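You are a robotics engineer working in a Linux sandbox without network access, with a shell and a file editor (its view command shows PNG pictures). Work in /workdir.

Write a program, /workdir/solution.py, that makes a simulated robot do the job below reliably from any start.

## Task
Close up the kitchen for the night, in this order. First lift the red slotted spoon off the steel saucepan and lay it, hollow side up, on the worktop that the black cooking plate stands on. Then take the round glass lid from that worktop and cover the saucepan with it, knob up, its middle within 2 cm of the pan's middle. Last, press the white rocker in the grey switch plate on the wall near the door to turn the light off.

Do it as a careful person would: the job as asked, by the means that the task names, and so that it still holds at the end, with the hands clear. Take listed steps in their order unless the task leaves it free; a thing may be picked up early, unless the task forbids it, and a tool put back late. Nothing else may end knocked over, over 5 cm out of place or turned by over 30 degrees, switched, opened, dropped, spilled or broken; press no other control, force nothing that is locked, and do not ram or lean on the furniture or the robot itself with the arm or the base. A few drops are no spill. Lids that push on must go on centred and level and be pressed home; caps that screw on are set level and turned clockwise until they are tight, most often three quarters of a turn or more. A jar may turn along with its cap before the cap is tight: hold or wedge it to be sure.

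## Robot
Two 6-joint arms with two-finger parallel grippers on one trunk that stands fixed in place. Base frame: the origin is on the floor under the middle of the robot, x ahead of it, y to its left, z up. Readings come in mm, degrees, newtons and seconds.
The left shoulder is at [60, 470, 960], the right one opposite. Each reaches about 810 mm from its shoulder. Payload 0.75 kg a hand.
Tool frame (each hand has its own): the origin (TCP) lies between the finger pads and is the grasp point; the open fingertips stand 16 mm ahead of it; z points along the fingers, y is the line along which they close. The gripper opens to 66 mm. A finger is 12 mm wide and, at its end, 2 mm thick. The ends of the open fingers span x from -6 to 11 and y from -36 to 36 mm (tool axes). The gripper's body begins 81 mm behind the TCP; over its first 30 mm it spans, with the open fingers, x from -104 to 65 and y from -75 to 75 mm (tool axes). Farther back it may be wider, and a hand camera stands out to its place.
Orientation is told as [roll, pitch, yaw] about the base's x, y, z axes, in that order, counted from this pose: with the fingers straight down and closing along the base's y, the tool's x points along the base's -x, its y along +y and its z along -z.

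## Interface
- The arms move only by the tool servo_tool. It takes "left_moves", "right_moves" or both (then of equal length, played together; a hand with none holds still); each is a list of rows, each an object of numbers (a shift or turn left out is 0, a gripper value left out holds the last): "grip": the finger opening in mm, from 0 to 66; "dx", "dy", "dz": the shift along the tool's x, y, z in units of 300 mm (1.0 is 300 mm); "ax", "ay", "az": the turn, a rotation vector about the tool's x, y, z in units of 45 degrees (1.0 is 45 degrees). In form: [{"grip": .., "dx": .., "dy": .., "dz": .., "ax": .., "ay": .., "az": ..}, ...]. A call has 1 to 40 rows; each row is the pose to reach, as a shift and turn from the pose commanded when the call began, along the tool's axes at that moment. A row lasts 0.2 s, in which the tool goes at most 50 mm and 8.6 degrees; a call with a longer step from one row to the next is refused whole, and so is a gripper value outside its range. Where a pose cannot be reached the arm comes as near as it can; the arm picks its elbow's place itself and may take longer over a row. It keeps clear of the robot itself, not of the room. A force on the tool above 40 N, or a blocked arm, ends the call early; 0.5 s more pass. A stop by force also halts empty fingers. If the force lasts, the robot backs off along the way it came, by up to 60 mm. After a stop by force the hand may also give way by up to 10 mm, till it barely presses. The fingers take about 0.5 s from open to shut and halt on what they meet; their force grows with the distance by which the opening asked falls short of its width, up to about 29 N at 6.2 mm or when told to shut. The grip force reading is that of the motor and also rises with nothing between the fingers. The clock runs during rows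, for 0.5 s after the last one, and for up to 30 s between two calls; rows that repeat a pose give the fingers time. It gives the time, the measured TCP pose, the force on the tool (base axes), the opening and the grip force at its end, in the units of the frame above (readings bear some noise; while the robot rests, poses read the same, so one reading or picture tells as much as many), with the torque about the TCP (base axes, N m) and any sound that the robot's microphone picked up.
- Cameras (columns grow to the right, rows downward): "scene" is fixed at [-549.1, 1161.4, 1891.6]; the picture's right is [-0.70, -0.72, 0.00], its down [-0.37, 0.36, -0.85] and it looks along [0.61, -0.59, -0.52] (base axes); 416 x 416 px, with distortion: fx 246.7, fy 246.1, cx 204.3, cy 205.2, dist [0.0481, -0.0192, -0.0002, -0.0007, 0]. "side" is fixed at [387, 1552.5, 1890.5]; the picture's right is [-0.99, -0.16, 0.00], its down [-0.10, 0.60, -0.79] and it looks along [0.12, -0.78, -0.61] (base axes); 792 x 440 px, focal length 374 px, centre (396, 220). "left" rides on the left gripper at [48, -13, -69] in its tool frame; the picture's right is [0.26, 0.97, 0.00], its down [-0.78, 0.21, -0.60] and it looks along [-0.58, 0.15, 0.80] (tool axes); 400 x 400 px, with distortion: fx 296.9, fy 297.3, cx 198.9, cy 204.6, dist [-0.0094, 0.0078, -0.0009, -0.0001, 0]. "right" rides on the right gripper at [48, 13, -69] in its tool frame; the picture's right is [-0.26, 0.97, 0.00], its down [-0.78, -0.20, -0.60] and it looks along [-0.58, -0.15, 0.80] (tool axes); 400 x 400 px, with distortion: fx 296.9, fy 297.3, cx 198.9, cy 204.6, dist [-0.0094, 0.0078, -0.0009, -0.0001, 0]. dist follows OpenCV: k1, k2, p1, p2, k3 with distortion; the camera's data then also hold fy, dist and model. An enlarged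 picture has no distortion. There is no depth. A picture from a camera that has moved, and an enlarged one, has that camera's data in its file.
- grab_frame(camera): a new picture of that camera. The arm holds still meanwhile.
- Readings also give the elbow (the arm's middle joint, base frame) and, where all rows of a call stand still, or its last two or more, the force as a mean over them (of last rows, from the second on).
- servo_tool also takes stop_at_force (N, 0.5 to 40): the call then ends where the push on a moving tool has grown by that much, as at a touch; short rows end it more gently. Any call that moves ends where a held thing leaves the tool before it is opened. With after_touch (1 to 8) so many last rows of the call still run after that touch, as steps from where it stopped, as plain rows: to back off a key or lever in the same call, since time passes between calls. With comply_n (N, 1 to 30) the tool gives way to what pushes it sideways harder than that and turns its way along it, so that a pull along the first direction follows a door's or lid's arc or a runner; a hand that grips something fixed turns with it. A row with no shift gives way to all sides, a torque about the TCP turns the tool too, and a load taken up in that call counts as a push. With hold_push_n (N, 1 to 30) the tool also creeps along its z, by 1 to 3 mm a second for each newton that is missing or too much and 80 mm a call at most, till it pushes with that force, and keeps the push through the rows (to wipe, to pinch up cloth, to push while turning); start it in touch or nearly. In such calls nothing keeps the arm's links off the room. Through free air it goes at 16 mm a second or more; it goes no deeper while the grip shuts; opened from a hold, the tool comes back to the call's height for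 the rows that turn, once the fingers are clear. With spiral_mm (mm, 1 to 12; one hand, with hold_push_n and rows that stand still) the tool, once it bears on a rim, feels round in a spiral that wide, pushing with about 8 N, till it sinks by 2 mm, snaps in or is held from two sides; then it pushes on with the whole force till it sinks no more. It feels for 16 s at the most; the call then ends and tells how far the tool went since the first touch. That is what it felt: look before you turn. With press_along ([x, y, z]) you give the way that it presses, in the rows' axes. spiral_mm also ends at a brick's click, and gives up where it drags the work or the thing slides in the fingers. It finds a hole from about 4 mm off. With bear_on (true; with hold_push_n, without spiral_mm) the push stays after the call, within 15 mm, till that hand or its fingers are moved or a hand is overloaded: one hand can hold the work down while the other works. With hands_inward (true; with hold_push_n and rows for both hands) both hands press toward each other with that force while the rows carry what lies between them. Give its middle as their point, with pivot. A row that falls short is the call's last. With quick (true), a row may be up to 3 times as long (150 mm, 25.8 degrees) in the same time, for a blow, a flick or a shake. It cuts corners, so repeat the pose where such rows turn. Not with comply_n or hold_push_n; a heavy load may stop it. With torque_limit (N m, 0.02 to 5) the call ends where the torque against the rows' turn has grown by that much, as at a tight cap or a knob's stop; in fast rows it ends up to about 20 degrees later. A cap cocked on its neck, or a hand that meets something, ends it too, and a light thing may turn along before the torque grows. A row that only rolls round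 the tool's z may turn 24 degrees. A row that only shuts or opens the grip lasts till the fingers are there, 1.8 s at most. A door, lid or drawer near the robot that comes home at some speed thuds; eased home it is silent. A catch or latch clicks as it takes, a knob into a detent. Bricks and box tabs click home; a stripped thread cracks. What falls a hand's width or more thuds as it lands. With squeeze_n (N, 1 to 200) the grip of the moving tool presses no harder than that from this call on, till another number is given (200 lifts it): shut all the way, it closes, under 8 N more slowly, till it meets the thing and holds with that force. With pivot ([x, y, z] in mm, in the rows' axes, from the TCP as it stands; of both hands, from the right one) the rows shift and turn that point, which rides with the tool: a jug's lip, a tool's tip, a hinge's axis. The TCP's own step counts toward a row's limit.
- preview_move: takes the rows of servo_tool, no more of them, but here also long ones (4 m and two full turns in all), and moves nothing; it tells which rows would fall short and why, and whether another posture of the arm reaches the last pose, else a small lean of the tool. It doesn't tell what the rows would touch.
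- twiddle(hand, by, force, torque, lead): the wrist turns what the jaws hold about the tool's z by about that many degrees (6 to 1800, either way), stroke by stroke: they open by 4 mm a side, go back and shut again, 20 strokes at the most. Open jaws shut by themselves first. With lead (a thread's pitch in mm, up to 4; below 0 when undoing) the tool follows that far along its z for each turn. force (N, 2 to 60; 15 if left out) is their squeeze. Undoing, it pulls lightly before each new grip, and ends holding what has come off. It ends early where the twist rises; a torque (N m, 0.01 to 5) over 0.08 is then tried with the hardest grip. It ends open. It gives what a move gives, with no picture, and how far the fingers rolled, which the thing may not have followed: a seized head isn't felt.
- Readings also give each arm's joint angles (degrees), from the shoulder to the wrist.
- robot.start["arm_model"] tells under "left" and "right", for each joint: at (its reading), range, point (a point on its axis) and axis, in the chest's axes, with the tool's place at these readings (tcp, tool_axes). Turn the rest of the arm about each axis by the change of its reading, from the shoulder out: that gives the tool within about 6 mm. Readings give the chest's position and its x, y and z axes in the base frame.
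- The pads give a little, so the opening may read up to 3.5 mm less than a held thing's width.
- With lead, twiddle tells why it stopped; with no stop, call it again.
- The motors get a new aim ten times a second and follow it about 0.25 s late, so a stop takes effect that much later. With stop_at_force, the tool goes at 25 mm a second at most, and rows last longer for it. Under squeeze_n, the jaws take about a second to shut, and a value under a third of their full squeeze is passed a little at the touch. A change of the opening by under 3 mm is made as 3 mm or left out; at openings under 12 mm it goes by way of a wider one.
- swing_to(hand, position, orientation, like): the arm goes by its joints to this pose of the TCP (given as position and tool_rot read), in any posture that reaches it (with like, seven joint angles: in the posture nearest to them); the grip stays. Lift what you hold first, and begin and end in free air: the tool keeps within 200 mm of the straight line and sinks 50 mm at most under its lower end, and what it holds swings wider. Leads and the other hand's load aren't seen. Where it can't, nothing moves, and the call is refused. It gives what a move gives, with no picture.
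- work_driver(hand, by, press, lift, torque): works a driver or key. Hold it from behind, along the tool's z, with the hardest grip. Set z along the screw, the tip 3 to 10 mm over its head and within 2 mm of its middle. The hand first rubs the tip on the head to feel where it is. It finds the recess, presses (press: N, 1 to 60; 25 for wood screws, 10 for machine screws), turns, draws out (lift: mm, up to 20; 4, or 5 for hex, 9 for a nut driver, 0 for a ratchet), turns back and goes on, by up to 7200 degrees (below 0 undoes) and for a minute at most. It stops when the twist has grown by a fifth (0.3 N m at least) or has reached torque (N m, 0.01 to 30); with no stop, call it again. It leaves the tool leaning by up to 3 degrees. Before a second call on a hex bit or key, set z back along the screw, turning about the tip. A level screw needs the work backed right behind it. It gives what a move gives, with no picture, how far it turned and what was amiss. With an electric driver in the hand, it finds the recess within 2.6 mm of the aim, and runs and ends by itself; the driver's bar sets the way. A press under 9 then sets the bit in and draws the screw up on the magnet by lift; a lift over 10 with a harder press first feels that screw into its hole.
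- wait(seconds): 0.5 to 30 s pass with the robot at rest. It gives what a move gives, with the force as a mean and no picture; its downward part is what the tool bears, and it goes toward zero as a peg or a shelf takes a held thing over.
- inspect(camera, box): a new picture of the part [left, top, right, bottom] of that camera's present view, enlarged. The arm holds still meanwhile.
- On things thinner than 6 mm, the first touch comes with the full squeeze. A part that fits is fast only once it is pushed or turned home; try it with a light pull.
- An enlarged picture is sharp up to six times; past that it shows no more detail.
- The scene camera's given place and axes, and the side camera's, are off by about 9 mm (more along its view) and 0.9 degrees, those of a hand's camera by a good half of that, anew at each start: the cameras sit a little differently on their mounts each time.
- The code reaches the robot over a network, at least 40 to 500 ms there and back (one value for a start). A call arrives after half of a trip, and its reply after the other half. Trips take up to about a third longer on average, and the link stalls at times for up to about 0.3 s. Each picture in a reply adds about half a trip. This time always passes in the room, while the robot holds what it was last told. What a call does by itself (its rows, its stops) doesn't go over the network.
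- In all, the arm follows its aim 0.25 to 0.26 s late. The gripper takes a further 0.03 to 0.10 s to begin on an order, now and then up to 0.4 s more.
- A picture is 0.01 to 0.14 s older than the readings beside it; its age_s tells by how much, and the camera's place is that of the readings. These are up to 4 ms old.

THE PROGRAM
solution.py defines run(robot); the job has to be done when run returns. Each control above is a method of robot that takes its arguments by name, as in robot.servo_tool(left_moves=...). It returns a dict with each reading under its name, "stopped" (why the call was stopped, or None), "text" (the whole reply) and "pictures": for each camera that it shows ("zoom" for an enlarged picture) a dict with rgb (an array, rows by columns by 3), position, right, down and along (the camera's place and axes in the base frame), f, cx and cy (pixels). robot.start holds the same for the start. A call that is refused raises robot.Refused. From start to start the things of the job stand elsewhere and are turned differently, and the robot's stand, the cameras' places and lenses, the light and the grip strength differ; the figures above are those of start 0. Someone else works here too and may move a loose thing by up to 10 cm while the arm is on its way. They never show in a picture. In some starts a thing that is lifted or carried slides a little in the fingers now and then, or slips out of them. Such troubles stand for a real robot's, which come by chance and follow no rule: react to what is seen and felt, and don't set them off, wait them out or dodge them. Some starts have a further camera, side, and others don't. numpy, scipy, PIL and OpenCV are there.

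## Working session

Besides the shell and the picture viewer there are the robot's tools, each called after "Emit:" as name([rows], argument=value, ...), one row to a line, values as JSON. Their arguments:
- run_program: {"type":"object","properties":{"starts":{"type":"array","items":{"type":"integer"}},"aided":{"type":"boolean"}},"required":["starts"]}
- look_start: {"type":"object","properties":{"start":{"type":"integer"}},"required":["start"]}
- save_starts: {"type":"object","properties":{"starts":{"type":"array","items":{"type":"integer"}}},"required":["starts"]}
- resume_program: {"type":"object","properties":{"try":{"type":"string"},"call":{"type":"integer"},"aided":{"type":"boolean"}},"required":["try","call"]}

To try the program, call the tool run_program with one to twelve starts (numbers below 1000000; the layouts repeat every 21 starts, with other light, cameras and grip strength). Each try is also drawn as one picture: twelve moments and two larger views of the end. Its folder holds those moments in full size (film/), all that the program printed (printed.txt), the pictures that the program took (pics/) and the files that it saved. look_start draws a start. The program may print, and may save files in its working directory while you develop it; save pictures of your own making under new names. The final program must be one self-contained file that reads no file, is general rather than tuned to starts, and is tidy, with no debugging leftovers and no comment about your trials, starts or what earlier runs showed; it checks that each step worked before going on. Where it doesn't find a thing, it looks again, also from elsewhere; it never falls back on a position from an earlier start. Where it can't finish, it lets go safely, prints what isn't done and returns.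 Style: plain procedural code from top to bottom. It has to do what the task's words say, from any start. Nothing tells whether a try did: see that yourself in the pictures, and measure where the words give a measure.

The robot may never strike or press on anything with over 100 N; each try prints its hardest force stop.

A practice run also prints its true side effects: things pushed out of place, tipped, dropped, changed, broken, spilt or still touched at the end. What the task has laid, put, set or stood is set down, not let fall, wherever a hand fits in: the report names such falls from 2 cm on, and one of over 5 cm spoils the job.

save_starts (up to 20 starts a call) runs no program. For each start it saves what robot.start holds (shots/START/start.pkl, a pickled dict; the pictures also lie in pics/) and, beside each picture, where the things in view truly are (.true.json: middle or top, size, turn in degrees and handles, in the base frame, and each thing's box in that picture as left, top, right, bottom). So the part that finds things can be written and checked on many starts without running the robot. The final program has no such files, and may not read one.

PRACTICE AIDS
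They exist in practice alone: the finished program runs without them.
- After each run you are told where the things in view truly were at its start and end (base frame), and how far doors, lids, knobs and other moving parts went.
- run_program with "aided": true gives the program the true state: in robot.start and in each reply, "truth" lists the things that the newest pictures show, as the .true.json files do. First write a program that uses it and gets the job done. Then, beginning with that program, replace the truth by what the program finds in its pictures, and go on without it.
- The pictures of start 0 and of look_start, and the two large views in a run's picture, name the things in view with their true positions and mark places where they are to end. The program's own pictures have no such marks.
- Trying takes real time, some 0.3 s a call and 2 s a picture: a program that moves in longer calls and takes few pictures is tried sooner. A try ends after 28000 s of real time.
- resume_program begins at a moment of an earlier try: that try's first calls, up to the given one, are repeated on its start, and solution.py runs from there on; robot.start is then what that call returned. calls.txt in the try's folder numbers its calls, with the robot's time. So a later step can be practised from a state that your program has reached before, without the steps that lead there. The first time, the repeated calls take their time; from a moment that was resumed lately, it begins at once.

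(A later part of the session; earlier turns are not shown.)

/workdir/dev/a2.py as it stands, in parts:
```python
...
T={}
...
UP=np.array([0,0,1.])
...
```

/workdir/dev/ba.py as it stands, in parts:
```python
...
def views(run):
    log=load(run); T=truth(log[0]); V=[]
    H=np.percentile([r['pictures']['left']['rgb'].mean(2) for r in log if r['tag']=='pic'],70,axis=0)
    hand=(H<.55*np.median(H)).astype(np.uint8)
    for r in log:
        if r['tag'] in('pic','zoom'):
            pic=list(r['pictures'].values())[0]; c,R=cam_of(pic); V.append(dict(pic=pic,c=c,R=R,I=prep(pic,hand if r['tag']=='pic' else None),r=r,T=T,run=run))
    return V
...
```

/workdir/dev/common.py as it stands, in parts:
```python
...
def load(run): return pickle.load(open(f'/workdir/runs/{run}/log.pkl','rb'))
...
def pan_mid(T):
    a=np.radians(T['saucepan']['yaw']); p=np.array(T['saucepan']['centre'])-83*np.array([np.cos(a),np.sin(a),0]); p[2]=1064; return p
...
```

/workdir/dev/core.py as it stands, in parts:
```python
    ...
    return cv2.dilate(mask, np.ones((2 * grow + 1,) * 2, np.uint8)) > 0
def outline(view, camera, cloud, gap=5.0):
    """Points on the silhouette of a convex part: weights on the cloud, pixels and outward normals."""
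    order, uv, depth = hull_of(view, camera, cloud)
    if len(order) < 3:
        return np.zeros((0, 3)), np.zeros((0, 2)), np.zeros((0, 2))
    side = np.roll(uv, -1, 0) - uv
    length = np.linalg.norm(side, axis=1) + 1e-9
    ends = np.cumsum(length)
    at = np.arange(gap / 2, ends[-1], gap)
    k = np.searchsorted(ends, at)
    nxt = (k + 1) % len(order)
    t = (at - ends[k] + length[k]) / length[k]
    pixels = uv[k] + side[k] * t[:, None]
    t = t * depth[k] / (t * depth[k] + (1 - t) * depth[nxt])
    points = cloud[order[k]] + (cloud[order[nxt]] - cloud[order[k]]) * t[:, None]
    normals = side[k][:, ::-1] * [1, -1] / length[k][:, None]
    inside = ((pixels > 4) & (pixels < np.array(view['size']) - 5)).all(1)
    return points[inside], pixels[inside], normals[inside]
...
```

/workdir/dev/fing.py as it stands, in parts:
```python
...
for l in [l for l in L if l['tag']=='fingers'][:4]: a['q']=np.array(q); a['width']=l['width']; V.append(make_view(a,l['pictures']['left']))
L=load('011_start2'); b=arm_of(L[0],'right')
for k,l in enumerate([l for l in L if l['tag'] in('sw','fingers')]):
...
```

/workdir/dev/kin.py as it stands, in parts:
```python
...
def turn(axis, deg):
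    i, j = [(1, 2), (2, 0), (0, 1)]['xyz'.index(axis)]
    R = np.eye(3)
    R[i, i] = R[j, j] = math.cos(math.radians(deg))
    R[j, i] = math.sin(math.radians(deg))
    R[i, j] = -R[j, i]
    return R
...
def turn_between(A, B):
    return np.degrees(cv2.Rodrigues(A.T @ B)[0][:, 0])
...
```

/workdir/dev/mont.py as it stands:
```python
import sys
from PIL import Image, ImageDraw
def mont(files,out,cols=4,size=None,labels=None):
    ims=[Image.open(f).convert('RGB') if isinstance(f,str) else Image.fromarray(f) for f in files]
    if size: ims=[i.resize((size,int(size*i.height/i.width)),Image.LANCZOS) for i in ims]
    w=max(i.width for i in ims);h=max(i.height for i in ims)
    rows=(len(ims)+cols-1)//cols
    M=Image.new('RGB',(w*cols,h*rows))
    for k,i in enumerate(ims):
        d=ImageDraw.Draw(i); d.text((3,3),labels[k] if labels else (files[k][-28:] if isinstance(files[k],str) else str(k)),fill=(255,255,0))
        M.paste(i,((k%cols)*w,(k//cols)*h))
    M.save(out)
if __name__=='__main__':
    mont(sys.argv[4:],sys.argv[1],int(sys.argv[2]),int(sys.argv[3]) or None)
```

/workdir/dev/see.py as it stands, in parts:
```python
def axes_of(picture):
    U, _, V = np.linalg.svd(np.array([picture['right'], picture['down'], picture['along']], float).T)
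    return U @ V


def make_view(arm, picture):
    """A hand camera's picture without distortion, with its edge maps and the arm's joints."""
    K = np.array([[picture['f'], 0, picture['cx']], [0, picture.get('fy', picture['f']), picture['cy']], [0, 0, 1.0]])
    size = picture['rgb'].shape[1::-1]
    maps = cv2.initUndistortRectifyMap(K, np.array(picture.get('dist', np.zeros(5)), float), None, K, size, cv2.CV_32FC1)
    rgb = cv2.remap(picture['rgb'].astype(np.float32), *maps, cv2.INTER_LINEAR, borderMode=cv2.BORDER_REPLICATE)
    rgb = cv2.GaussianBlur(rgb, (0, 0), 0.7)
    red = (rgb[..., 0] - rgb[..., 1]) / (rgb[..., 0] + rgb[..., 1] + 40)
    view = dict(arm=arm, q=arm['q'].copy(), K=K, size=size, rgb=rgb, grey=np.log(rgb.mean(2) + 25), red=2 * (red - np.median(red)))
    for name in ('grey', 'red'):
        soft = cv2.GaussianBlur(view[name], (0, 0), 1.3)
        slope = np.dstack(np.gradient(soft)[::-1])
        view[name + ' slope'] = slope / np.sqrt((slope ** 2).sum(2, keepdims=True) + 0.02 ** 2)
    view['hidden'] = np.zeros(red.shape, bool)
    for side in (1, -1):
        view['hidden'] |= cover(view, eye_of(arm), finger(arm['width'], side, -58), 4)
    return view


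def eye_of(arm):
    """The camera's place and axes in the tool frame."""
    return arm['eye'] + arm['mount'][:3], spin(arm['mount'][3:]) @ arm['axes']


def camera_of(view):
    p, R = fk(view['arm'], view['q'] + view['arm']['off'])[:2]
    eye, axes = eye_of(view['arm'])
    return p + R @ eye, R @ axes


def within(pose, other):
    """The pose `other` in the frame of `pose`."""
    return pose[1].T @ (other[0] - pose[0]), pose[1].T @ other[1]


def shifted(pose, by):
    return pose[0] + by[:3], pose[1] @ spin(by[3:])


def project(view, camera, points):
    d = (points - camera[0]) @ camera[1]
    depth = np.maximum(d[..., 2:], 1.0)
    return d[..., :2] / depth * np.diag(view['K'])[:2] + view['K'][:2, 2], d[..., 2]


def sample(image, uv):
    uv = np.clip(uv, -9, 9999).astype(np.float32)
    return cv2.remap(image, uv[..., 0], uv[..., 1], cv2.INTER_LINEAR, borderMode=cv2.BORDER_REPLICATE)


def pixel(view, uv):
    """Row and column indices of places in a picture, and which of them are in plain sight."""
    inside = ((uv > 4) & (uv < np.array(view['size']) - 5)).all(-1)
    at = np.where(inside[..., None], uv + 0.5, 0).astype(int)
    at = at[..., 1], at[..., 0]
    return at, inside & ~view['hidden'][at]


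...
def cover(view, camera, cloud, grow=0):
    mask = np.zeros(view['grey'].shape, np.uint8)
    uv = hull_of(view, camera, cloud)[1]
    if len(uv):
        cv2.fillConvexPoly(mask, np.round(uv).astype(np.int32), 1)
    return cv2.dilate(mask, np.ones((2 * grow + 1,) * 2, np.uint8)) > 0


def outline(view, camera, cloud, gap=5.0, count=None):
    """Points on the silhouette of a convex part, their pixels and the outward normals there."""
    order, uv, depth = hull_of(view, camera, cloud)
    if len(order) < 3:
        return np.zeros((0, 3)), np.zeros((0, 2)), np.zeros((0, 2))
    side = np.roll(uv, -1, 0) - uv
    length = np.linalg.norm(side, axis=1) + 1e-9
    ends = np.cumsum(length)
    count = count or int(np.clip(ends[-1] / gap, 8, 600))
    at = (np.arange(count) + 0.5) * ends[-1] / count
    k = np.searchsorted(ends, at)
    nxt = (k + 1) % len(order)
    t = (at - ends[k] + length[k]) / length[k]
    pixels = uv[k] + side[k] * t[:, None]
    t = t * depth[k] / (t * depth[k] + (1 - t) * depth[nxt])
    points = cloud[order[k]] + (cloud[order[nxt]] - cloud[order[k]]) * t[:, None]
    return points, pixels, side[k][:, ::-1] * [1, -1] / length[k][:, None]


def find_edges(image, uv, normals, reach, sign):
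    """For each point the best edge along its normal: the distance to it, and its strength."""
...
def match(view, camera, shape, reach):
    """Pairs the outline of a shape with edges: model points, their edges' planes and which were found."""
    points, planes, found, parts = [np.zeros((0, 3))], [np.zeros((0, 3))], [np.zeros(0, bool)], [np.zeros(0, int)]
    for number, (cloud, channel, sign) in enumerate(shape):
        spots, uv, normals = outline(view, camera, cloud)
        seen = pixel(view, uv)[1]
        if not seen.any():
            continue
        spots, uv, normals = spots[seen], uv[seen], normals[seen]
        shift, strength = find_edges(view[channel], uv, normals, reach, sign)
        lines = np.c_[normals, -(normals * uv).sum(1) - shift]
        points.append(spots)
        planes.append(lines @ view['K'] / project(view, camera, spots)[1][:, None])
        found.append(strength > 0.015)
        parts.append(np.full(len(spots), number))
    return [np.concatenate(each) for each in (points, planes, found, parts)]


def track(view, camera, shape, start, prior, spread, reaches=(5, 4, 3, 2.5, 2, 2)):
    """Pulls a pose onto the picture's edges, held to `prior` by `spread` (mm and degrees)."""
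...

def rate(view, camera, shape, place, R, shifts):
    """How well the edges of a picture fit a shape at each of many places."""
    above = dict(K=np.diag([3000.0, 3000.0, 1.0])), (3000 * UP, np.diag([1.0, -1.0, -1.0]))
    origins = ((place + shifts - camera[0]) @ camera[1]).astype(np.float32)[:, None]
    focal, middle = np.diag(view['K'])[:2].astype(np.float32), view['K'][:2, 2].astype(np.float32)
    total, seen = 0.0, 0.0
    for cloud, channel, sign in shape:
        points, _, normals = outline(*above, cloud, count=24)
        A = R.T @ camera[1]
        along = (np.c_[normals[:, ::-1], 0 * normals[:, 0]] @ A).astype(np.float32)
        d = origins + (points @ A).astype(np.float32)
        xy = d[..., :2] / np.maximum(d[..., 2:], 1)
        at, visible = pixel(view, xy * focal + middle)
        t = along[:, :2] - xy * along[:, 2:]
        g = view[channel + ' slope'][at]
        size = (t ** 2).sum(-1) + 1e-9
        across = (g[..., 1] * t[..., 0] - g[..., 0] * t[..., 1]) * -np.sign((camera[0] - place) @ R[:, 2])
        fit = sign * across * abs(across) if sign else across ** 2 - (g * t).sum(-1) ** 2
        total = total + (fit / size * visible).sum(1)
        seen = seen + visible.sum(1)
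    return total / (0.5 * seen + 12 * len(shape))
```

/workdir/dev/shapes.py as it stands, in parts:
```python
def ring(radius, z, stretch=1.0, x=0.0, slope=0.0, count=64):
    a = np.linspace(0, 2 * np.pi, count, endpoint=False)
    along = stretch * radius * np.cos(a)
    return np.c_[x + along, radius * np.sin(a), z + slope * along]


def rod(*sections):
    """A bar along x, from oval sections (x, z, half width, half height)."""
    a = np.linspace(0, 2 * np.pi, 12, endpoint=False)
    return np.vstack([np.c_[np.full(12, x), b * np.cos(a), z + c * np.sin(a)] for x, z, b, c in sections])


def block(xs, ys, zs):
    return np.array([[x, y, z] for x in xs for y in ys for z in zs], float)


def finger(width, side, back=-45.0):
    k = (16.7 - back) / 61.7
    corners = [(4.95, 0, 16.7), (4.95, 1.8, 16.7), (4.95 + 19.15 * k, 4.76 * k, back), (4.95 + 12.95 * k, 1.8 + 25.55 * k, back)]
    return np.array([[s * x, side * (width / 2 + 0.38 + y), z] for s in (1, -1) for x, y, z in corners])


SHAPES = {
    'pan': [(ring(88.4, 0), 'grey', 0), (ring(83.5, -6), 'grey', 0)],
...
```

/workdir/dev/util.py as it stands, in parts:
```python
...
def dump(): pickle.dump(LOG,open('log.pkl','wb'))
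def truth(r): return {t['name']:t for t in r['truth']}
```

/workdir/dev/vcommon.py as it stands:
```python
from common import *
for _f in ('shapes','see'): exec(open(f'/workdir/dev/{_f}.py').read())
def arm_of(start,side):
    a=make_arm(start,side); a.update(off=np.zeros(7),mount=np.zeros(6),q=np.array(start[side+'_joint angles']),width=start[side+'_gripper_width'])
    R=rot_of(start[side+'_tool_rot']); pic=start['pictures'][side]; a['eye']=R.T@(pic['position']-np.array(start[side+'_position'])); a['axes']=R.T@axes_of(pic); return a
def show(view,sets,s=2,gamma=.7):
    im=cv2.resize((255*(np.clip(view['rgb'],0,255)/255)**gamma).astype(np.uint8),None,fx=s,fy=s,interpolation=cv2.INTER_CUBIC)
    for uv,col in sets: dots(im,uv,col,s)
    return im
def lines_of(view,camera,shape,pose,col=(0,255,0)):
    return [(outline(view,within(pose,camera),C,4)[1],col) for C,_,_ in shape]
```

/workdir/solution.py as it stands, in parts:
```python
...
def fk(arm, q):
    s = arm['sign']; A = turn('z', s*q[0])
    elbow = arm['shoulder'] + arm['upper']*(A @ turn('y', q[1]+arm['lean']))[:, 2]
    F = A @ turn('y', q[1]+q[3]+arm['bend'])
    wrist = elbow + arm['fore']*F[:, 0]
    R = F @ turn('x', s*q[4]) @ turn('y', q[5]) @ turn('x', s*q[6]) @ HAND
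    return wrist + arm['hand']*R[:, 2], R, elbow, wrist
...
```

View /tmp/all.png

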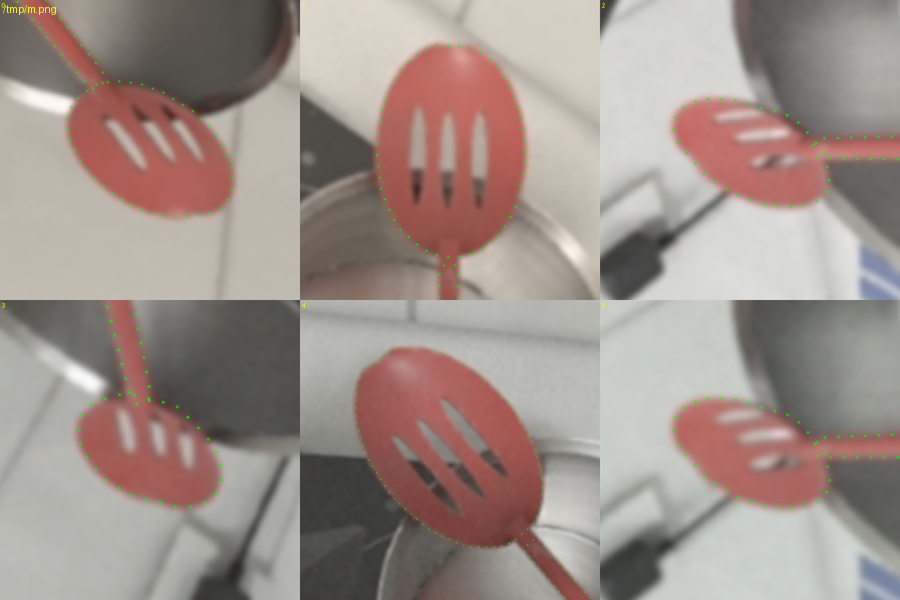

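```bash
cd /workdir/dev; python3 - <<'E'
s=open('shapes.py').read()
s=s[:s.index('SHAPES = {')]+'''BOWL = np.r_[ring(33, 7.1, 1.45, 111.7, 0.12, 32), ring(17, -2, 1.45, 111.7, 0.12, 16)] @ turn('x', -9).T
SHAPES = {
    'pan': [(ring(88.4, 0), 'grey', 0), (ring(83, -5.5), 'grey', 0)],
    'lid': [(np.r_[ring(18.8, 38), ring(19.9, 43.9), ring(18.2, 46), ring(11, 48.5)], 'grey', 1),
            (np.r_[ring(88.7, -3), ring(89.9, 0.3)], 'grey', 0), (ring(79.2, 0), 'grey', 0)],
    'spoon': [(rod((-43, -0.6, 4.7, 3.9), (59, 2, 4.1, 3.9)), 'red', -1), (BOWL, 'red', -1),
              (rod((-163, -4.3, 7.5, 5), (-152, -4.3, 12, 7), (-134, -4.3, 13, 9), (-43.4, -1.1, 8.3, 6.2)), 'grey', 0)],
}
'''
open('shapes.py','w').write(s)
s=open('see.py').read()
s=s.replace("""    view['hidden'] = np.zeros(red.shape, bool)
    for side in (1, -1):
        view['hidden'] |= cover(view, eye_of(arm), finger(arm['width'], side, -58), 4)
    return view
""","""    view['hidden'] = np.zeros(red.shape, bool)
    return view


def without_fingers(view):
    masks = [cover(view, eye_of(view['arm']), finger(view['width'], side, -58), 4) for side in (1, -1)]
    return dict(view, hidden=view['hidden'] | masks[0] | masks[1])
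""").replace("view = dict(arm=arm, q=arm['q'].copy(), K=K,","view = dict(arm=arm, q=arm['q'].copy(), width=arm['width'], K=K,")
s=s.replace("def rate(view, camera, shape, place, R, shifts):","def rate(view, camera, shape, places, R):").replace("((place + shifts - camera[0]) @ camera[1])","((places - camera[0]) @ camera[1])").replace("(camera[0] - place) @ R[:, 2]","(camera[0] - places[0]) @ R[:, 2]")
s+='''

def best_fit(view, camera, shape, places, turns, spread, about=np.zeros(3)):
    """The best of the poses that put the shape's point `about` at one of the places, refined."""
    if not len(places):
        return None
    scores = np.array([rate(view, camera, shape, places - R @ about, R) for R in turns])
    best = None
    for _ in range(3):
        i, j = np.unravel_index(scores.argmax(), scores.shape)
        start = places[j] - turns[i] @ about, turns[i]
        fit = track(view, camera, shape, start, start, spread)
        fit['score'] = rate(view, camera, shape, fit['pose'][0][None], fit['pose'][1])[0]
        if best is None or fit['score'] > best['score']:
            best = fit
        scores[:, np.linalg.norm(places - places[j], axis=1) < 14] = -1
    return best


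def under_pixels(view, camera, mask, normal, levels):
    """Where the rays through a mask's pixels meet the planes at these levels along `normal`."""
    rows, columns = np.nonzero(mask[::3, ::3])
    rays = np.c_[3 * columns, 3 * rows, np.ones(len(rows))] @ np.linalg.inv(view['K']).T @ camera[1].T
    depth = (np.array(levels, float)[:, None] - camera[0] @ normal) / (rays @ normal + 1e-9)
    return (camera[0] + rays * depth[..., None])[(depth > 60) & (depth < 900)]


def fit_mount(arm, views):
    """Finds the camera's true place on the hand from the dark fingers in its pictures."""
    view = dict(views[0], grey=np.mean([each['grey'] for each in views], 0))
    camera = arm['eye'], arm['axes']
    shape = [(finger(view['width'], side, -22), 'grey', 1) for side in (1, -1)]
    points, _, normals = map(np.vstack, zip(*[outline(view, camera, part[0]) for part in shape]))
    shifts = block(*[np.arange(-12, 13, 1.5)] * 3)
    uv = project(view, camera, points + shifts[:, None])[0]
    soft = cv2.GaussianBlur(view['grey'], (0, 0), 2)
    start = shifts[(sample(soft, uv + 4 * normals) - sample(soft, uv - 4 * normals)).mean(1).argmax()], np.eye(3)
    fit = track(view, camera, shape, start, start, [3, 3, 3, 0.01, 0.01, 0.01], (8, 6, 4, 3, 2))
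    arm['mount'] = np.r_[-fit['pose'][0], 0, 0, 0]
    return fit


def sighting(view, fit):
    """Boils a fit down to six linear conditions on the thing's pose in the camera's frame."""
    p, R = within(camera_of(view), fit['pose'])
    planes, points = fit['planes'], fit['points']
    Q, U = np.linalg.qr(np.c_[planes, np.radians(np.cross(points @ R.T + p, planes))])
    terms = (planes[:, :, None] * np.c_[points, np.ones(len(points))][:, None]).reshape(-1, 12)
    play = U * [1, 1, 1, 0.25, 0.25, 0.25]
    return view, np.linalg.solve(np.linalg.cholesky(2 * np.eye(6) + play @ play.T), Q.T @ terms)


def calibrate(arm, things):
    """Fits the joints' offsets, the camera's mount and the things' poses to all sightings."""
    free = [0, 1, 3, 4, 5, 6]
    spread = np.concatenate([[2, 2, 2, 3, 3, 3, 2, 1, 1.5, 0.5, 0.5, 0.5]] + [thing['spread'] for thing in things])

    def misfit(x, lenience):
        by = (x * spread).reshape(-1, 6)
        arm['off'][free], arm['mount'] = by[0], arm['seat'] + by[1]
        out = [x]
        for thing, change in zip(things, by[2:]):
            thing['pose'] = shifted(thing['prior'], change)
            for view, rows in thing['sightings']:
                p, R = within(camera_of(view), thing['pose'])
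                miss = rows @ np.c_[R, p].ravel()
                size = miss @ miss / lenience + 1e-9
                out.append(miss * np.sqrt(np.log1p(size) / size))
        misfit.out=out
        return np.concatenate(out)

    x = np.zeros(len(spread))
    for lenience in (1000, 60, 10):
        x = least_squares(misfit, x, args=(lenience,), method='lm', ftol=1e-3, max_nfev=12 * len(x)).x
    misfit(x, 1e9)
    return [np.linalg.norm(o) for o in misfit.out[1:]]
'''
open('see.py','w').write(s)
E
cat > tv1.py <<'E'
from vcommon import *
import time
def find(view,name):
    cam=camera_of(view); view=without_fingers(view); red=cv2.GaussianBlur(view['red'],(0,0),4)
    lv=np.arange(-30,31,15.); I=[np.eye(3)]
    if name=='spoon': return best_fit(view,cam,SHAPES[name],under_pixels(view,cam,red>.35,UP,1080+lv),[turn('z',a) for a in range(0,360,3)],[30,30,20,6,4,10],np.array([111.7,0,7]))
    view['hidden']=view['hidden']|(red>.2)
    if name=='pan': return best_fit(view,cam,SHAPES[name],under_pixels(view,cam,red<9,UP,1064+lv),I,[30,30,20,4,4,.01])
    return best_fit(view,cam,SHAPES[name],under_pixels(view,cam,view['grey']<np.median(view['grey']),UP,962+lv),I,[30,30,20,4,4,.01],np.array([0,0,43.]))
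def true_of(T,name):
    return pan_mid(T) if name=='pan' else np.r_[T['saucepan lid']['centre'][:2],919] if name=='lid' else np.r_[T['slotted spoon']['centre'][:2],1073]
if __name__=='__main__':
  for run in sys.argv[1:]:
    L=load(run); a=arm_of(L[0],'left'); T=truth(L[0]); V=[]
    for l in L:
        if l['tag'] in('pic','over'): a['q']=np.array(l['q']); V.append(make_view(a,l['pictures']['left']))
    f=fit_mount(a,V[:6]); a['seat']=a['mount'].copy(); print('mount',a['mount'],f['shares'])
    out=[]
    for k,v in enumerate(V[:36]):
        row=[]
        for name in ('pan','lid','spoon'):
            t=time.time(); f=find(v,name); out.append((k,name,f))
            if f is not None: row.append('%s %4.0f sc%.2f n%3d %s'%(name[0],np.linalg.norm(f['pose'][0]-true_of(T,name)),f['score'],f['count'],(f['shares']*10).astype(int)))
        if k%2==0: print(k,' | '.join(row),'%.1f'%(time.time()-t))
    pickle.dump((a,V,out,T),open(f'/tmp/tv_{run}.pkl','wb'))
E
time python3 tv1.py 004_start0
```

```text
mount [ 0.88 -4.17 -5.74  0.    0.    0.  ] [0.39 0.77]
0 p   15 sc0.69 n 79 [7 7] | l  496 sc0.37 n 42 [0 3 5] | s   19 sc-0.15 n 48 [6 0 7] 0.5
2 p   19 sc0.71 n104 [8 8] | l  468 sc0.28 n 52 [0 4 3] | s  172 sc0.14 n 16 [1 1 3] 0.7
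4 p   17 sc0.65 n 85 [6 6] | l  587 sc0.29 n 55 [0 4 3] | s   12 sc0.18 n 33 [0 1 5] 0.8
6 p   18 sc0.64 n110 [6 7] | l  634 sc0.22 n 39 [1 2 1] | s   55 sc0.23 n 61 [0 0 7] 1.5
8 p   14 sc0.58 n128 [8 6] | l  774 sc0.35 n 25 [0 4 3] | s   45 sc0.11 n 18 [0 0 3] 1.2
10 p    8 sc0.56 n 88 [6 3] | l  405 sc0.21 n 19 [1 4 3] | s   25 sc0.23 n 51 [0 0 5] 2.0
12 p  569 sc0.33 n 60 [3 3] | l   39 sc0.40 n 61 [1 4 3] 0.0
14 p  578 sc0.19 n 55 [3 4] | l   28 sc0.35 n 84 [1 3 5] 0.0
16 p  445 sc0.32 n 40 [2 1] | l   26 sc0.31 n 85 [1 5 4] 0.0
18 p  616 sc0.26 n 46 [2 2] | l   13 sc0.39 n103 [1 5 5] 0.0
20 p   30 sc0.60 n 80 [6 8] | l 1098 sc0.08 n 21 [5 2 3] | s   50 sc-0.17 n 50 [7 3 4] 0.3
22 p   19 sc0.59 n108 [7 7] | l  766 sc0.33 n 31 [1 4 3] | s   49 sc0.23 n 24 [0 1 4] 1.1
24 p   15 sc0.60 n147 [8 7] | l  516 sc0.19 n 39 [0 2 4] | s   82 sc0.23 n 23 [0 0 4] 4.4
26 p  767 sc0.36 n 44 [3 3] | l   35 sc0.39 n 62 [2 4 3] 0.0
28 p  567 sc0.20 n 54 [2 1] | l   11 sc0.34 n 78 [0 4 3] 0.0
30 p   33 sc0.57 n115 [6 7] | l  650 sc0.21 n 24 [0 2 3] | s   93 sc0.22 n 23 [0 0 5] 2.9
32 p    5 sc0.52 n130 [8 5] | l  623 sc0.24 n 45 [0 3 3] | s   46 sc0.25 n 35 [0 0 4] 3.4
34 p   16 sc0.59 n117 [7 5] | l  561 sc0.27 n 51 [1 3 3] | s   39 sc0.27 n 29 [0 0 4] 2.3
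real	1m19.650s
user	1m16.021s
sys	0m3.779s
```

```bash
cd /workdir/dev; sed -i 's/ \* -np.sign((camera\[0\] - places\[0\]) @ R\[:, 2\])/ * np.sign((camera[0] - places[0]) @ R[:, 2])/' see.py; (python3 tv1.py 004_start0 > /tmp/o1 &  python3 tv1.py 004_start23 >/tmp/o2; wait); cat /tmp/o1 /tmp/o2
```

```text
mount [ 0.88 -4.17 -5.74  0.    0.    0.  ] [0.39 0.77]
0 p   15 sc0.69 n 79 [7 7] | l  692 sc0.42 n 26 [2 3 5] | s   27 sc0.80 n 57 [6 7 6] 0.5
2 p   19 sc0.71 n104 [8 8] | l  302 sc0.47 n 29 [2 2 4] | s   19 sc0.83 n 75 [6 8 8] 0.8
4 p   17 sc0.65 n 85 [6 6] | l  562 sc0.41 n 69 [2 4 5] | s   16 sc0.82 n 79 [5 7 7] 0.9
6 p   18 sc0.64 n110 [6 7] | l  727 sc0.32 n 33 [2 3 3] | s   17 sc0.74 n 82 [7 8 6] 1.5
8 p   14 sc0.58 n128 [8 6] | l  824 sc0.41 n 35 [2 4 4] | s   21 sc0.63 n100 [8 8 7] 1.3
10 p    8 sc0.56 n 88 [6 3] | l  695 sc0.34 n 27 [2 2 3] | s   12 sc0.82 n141 [8 6 7] 2.1
12 p  569 sc0.33 n 60 [3 3] | l   25 sc0.61 n 94 [3 6 6] 0.0
14 p  578 sc0.19 n 55 [3 4] | l   13 sc0.57 n130 [1 6 7] 0.0
16 p  445 sc0.32 n 40 [2 1] | l   18 sc0.69 n144 [8 8 7] 0.0
18 p  616 sc0.26 n 46 [2 2] | l   27 sc0.67 n117 [3 7 5] 0.0
20 p   30 sc0.60 n 80 [6 8] | l 1048 sc0.40 n 22 [4 3 2] | s   30 sc0.72 n 76 [8 6 8] 0.4
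22 p   19 sc0.59 n108 [7 7] | l  769 sc0.50 n 32 [1 4 3] | s   20 sc0.68 n103 [8 8 8] 1.1
24 p   15 sc0.60 n147 [8 7] | l  464 sc0.29 n 62 [5 3 2] | s   15 sc0.77 n123 [9 8 8] 4.3
26 p  767 sc0.36 n 44 [3 3] | l   15 sc0.78 n122 [8 8 6] 0.0
28 p  567 sc0.20 n 54 [2 1] | l    9 sc0.79 n210 [9 8 8] 0.0
30 p   33 sc0.57 n115 [6 7] | l  691 sc0.34 n 31 [3 3 1] | s   20 sc0.77 n101 [8 8 7] 2.9
32 p    5 sc0.52 n130 [8 5] | l  628 sc0.32 n 57 [2 3 4] | s    6 sc0.88 n155 [9 8 8] 3.5
34 p   16 sc0.59 n117 [7 5] | l  298 sc0.37 n 25 [0 2 3] | s    9 sc0.88 n133 [8 8 7] 2.3
mount [-8.97 -1.15  2.99  0.    0.    0.  ] [0.36 0.76]
0 p   20 sc0.61 n111 [8 7] | l  609 sc0.41 n 25 [1 3 3] | s   14 sc0.84 n 93 [7 6 8] 1.4
2 p   19 sc0.66 n114 [7 7] | l  545 sc0.37 n 27 [1 3 2] | s   17 sc0.85 n106 [7 7 9] 1.3
4 p   22 sc0.55 n117 [7 5] | l  588 sc0.38 n 25 [1 3 1] | s   11 sc0.87 n159 [8 7 9] 2.2
6 p   17 sc0.73 n113 [8 7] | l  282 sc0.49 n 31 [4 3 4] | s   12 sc0.77 n 79 [7 7 6] 0.9
8 p   16 sc0.73 n 96 [8 6] | l   34 sc0.57 n 56 [4 7 6] | s   12 sc0.75 n 70 [7 6 6] 0.6
10 p   21 sc0.67 n108 [7 7] | l  606 sc0.37 n 32 [2 3 3] | s   23 sc0.76 n 91 [8 7 7] 1.4
12 p   14 sc0.60 n124 [8 7] | l  622 sc0.37 n 38 [2 2 4] | s   18 sc0.67 n 96 [8 0 9] 0.9
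14 p  406 sc0.32 n 45 [2 2] | l   13 sc0.69 n 96 [2 5 4] 0.0
16 p  388 sc0.30 n 64 [1 2] | l   17 sc0.63 n127 [7 7 5] 0.0
18 p  730 sc0.32 n 16 [3 4] | l   20 sc0.59 n 98 [2 7 4] 0.0
20 p  427 sc0.32 n 51 [2 1] | l   11 sc0.75 n123 [7 7 8] 0.0
22 p   12 sc0.55 n121 [8 5] | l  651 sc0.25 n 34 [3 2 1] | s   18 sc0.91 n123 [8 8 8] 2.5
24 p  365 sc0.31 n 36 [2 4] | l   24 sc0.65 n109 [1 7 5] 0.0
26 p   26 sc0.66 n 79 [5 4] | l  383 sc0.30 n 44 [3 3 2] | s   16 sc0.89 n122 [7 8 8] 2.6
28 p   10 sc0.49 n131 [8 6] | l  353 sc0.29 n 42 [3 2 2] | s   11 sc0.86 n130 [9 9 7] 2.5
30 p   10 sc0.48 n160 [7 6] | l  516 sc0.38 n 44 [1 2 3] | s    9 sc0.79 n153 [8 8 6] 5.3
32 p   15 sc0.69 n135 [8 7] | l  494 sc0.27 n 47 [2 2 4] | s   20 sc0.72 n 88 [9 7 6] 1.9
34 p  348 sc0.37 n 57 [2 2] | l   18 sc0.78 n130 [8 7 8] 0.0
```

```bash
cd /workdir/dev; python3 - <<'E'
from common import *
ims=[]
for run in ('007_start1','007_start8','007_start4'):
    L=[l for l in load(run) if l['tag']=='pic']; print(len(L),[int(l['width']) for l in L])
    w=[l['width'] for l in L]; k0=[i for i,x in enumerate(w) if x<30][0]; k1=[i for i,x in enumerate(w) if 36.3<x<42][0]
    if run=='007_start4': k1=[i for i,x in enumerate(w) if 36.3<x<42 and i>13][0]
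    ims+=[L[i]['pictures']['left']['rgb'] for i in (1,k0+1,k1-2,k1+1,k1+3,k1+4)]
mont(ims,'/tmp/m.png',6,270)
E
```

```text
18 [66, 66, 46, 7, 7, 7, 7, 7, 7, 7, 35, 66, 66, 66, 66, 66, 39, 39]Traceback (most recent call last):
  File "<stdin>", line 7, in <module>
IndexError: list index out of range
```

View /tmp/m.png

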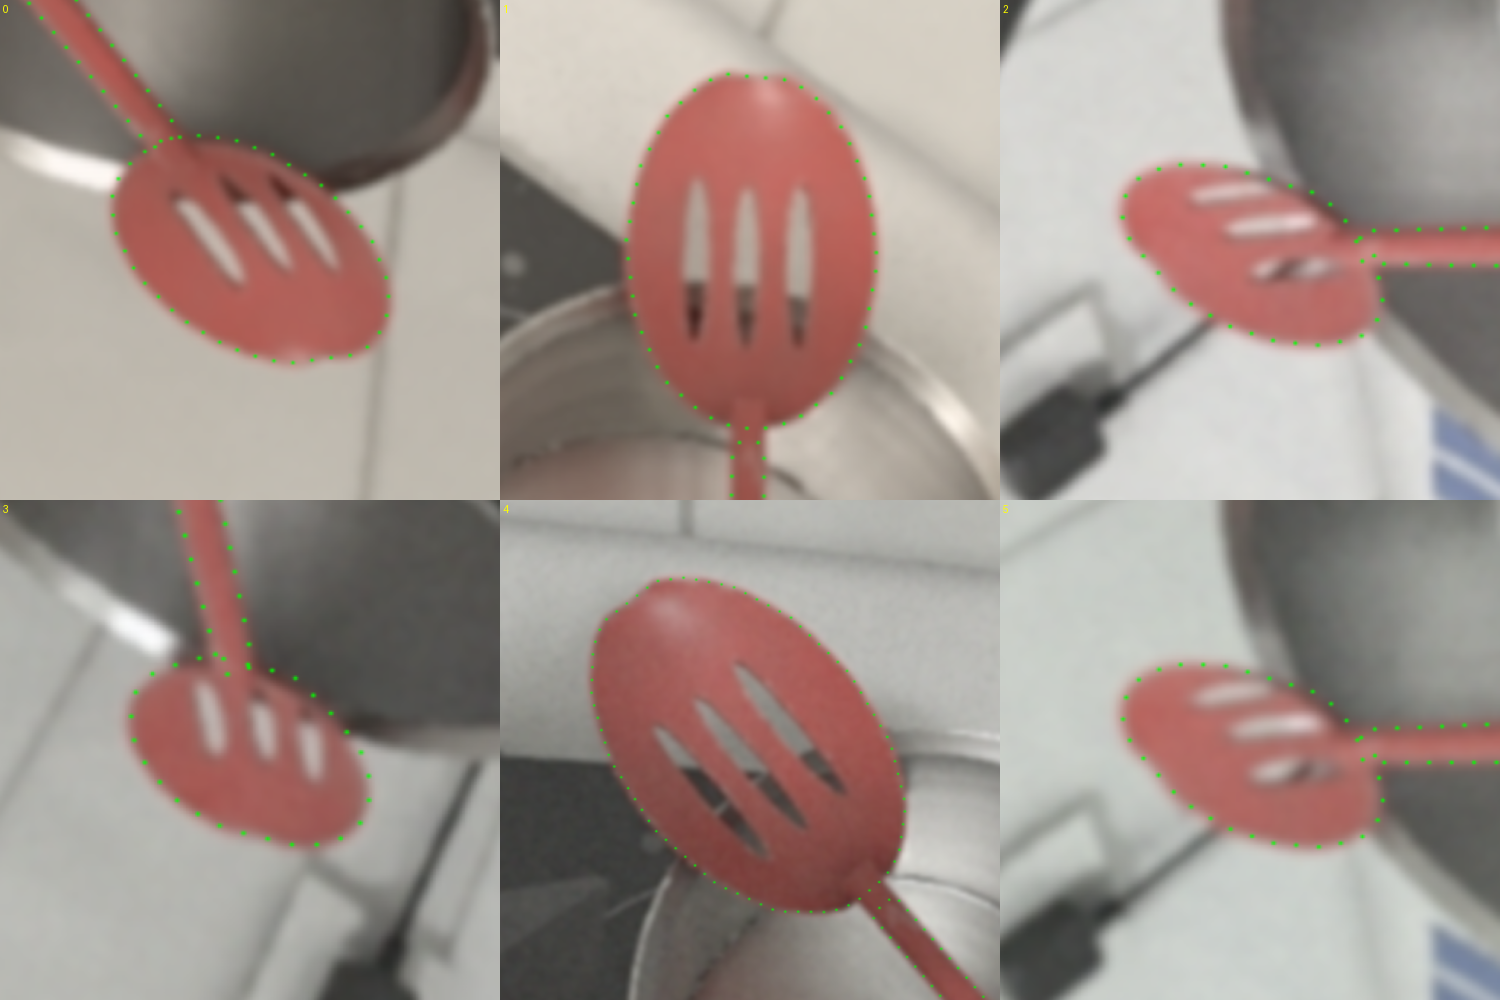

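```bash
cd /workdir/dev; python3 - <<'E'
from common import *
ims=[]
for run in ('007_start3','007_start8','007_start5'):
    L=[l for l in load(run) if l['tag']=='pic']
    w=[l['width'] for l in L]; k0=[i for i,x in enumerate(w) if x<30][0]; k1=[i for i,x in enumerate(w) if 36.3<x<42 and i>12][0]
    ims+=[L[i]['pictures']['left']['rgb'] for i in (1,k0+1,k1-2,k1+1,k1+3,k1+4)]
mont(ims,'/tmp/m.png',6,270)
E
```

```text
(no output)
```

View /tmp/m.png

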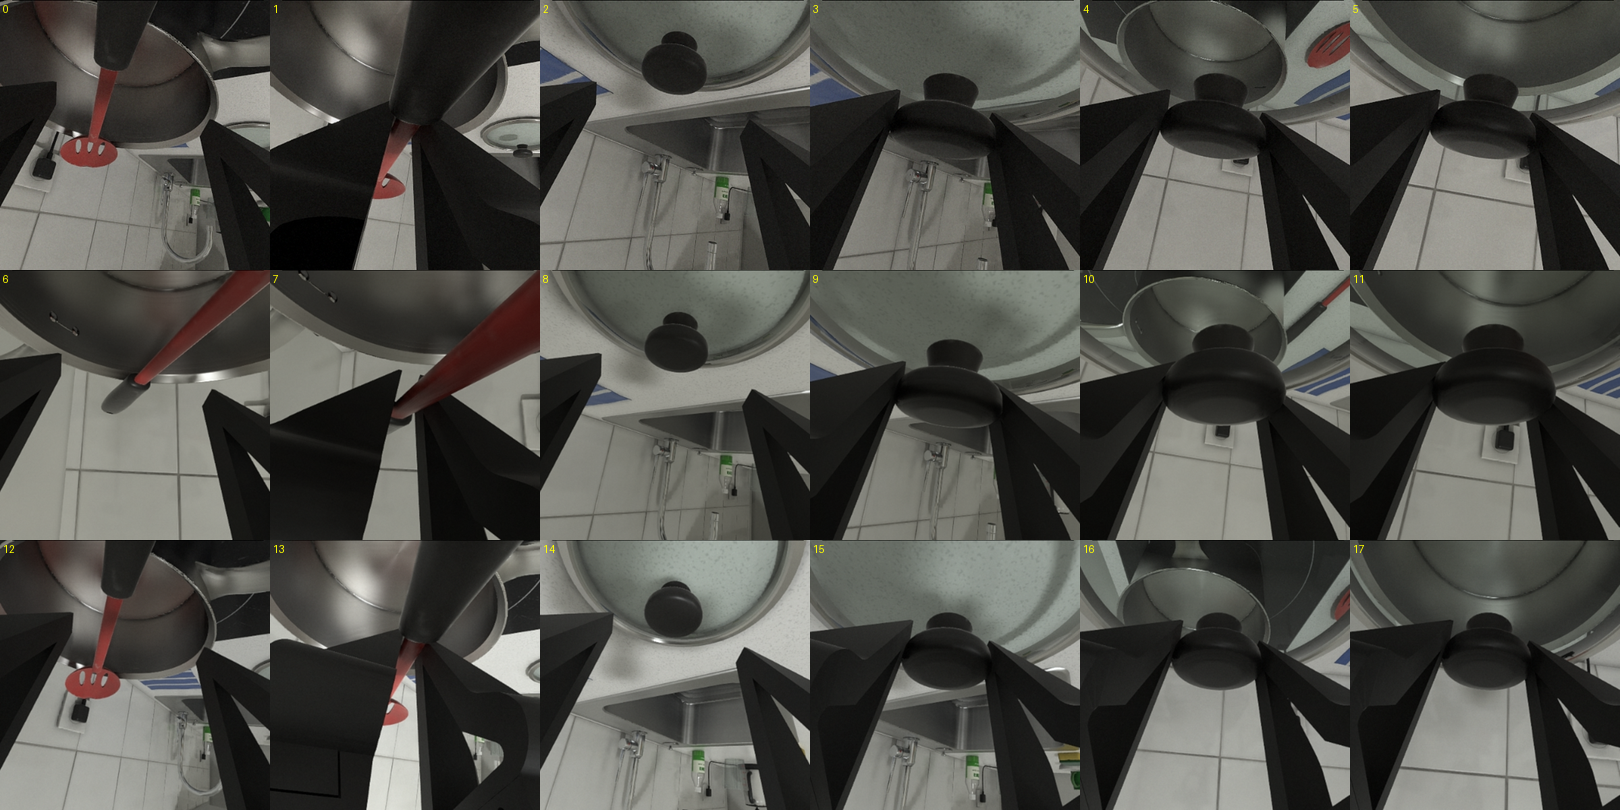

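```bash
cd /workdir/dev; python3 - <<'E'
s=open('see.py').read()
a=s.index('def rate('); b=s.index('def best_fit(')
s=s[:a]+'''def rate(view, camera, shape, places, R):
    """How well the edges of a picture fit a shape at each of many places, up to 1."""
    origins = ((places - camera[0]) @ camera[1]).astype(np.float32)[:, None]
    focal, middle = np.diag(view['K'])[:2].astype(np.float32), view['K'][:2, 2].astype(np.float32)
    total, weight = np.zeros(len(places)), 12.0
    for cloud, channel, sign in shape:
        points, uv, normals = outline(view, within((places.mean(0), R), camera), cloud, 3)
        keep = np.flatnonzero((abs(uv - middle) < middle + 30).all(1))
        keep = keep[np.linspace(0, len(keep) - 1, min(len(keep), 24)).astype(int)]
        d = origins + (points[keep] @ R.T @ camera[1]).astype(np.float32)
        at, seen = pixel(view, d[..., :2] / np.maximum(d[..., 2:], 1) * focal + middle)
        slope = view[channel + ' slope'][at]
        across = (slope * normals[keep].astype(np.float32)).sum(-1)
        fit = sign * across * abs(across) if sign else 2 * across ** 2 - (slope ** 2).sum(-1)
        total += (fit * seen).sum(1)
        weight = weight + 0.8 * seen.sum(1)
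    return total / weight


'''+s[b:]
s=s.replace("def outline(view, camera, cloud, gap=5.0, count=None):","def outline(view, camera, cloud, gap=5.0):").replace("count = count or int(np.clip(ends[-1] / gap, 8, 600))","count = int(np.clip(ends[-1] / gap, 8, 1500))")
s=s.replace("""        shift, strength = find_edges(view[channel], uv, normals, reach, sign)
        lines = np.c_[normals, -(normals * uv).sum(1) - shift]
        points.append(spots)
        planes.append(lines @ view['K'] / project(view, camera, spots)[1][:, None])
""","""        depth = project(view, camera, spots)[1]
        slack = np.maximum(1, 200 / depth)
        shift, strength = find_edges(view[channel], uv, normals, reach * min(np.median(slack), 3), sign)
        lines = np.c_[normals, -(normals * uv).sum(1) - shift]
        points.append(spots)
        planes.append(lines @ view['K'] / (depth * slack)[:, None])
""")
s=s.replace("grey=np.mean([each['grey'] for each in views], 0)","grey=np.max([each['grey'] for each in views], 0)").replace("(8, 6, 4, 3, 2))","(4, 3, 2, 1.5, 1))")
open('see.py','w').write(s)
from vcommon import *
for run in ('007_start3',):
    L=load(run); d=[]
    a=arm_of(L[0],'left')
    for l in L:
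        if l['tag']=='pic':
            p,R=fk(a,l['q'])[:2]; pic=l['pictures']['left']; d.append(np.r_[p+R@a['eye']-pic['position'],turn_between(R@a['axes'],axes_of(pic))])
    print(np.mean(d,0),np.std(d,0),abs(np.array(d)).max(0))
ims=[]
for run in ('011_start2','011_start17','009_start2'):
    L=load(run); print([l['tag'] for l in L if 'right' in l.get('pictures',{}) and l['tag']!='send'])
    ims+=[l['pictures']['right']['rgb'] for l in L if l['tag'] in('sw','press')][:12 if run=='011_start2' else 6]
mont(ims[:18],'/tmp/m.png',6,270)
E
```

```text
[-0.    0.1   0.36 -0.12  0.05 -0.  ] [0.24 0.36 0.35 0.06 0.05 0.05] [0.52 1.07 1.33 0.24 0.18 0.11]
['start', 'sw', 'sw', 'sw', 'sw', 'sw', 'sw', 'sw', 'fingers', 'fingers', 'fingers', 'fingers', 'press', 'press', 'sw', 'sw']
['start', 'sw', 'sw', 'sw', 'sw', 'sw', 'sw', 'sw', 'fingers', 'fingers', 'fingers', 'fingers', 'press', 'press', 'sw', 'sw']
['start', 'sw', 'sw', 'sw', 'sw', 'sw', 'sw', 'sw', 'sw', 'sw', 'press', 'press', 'press', 'press', 'press', 'press', 'press', 'sw', 'sw']
```

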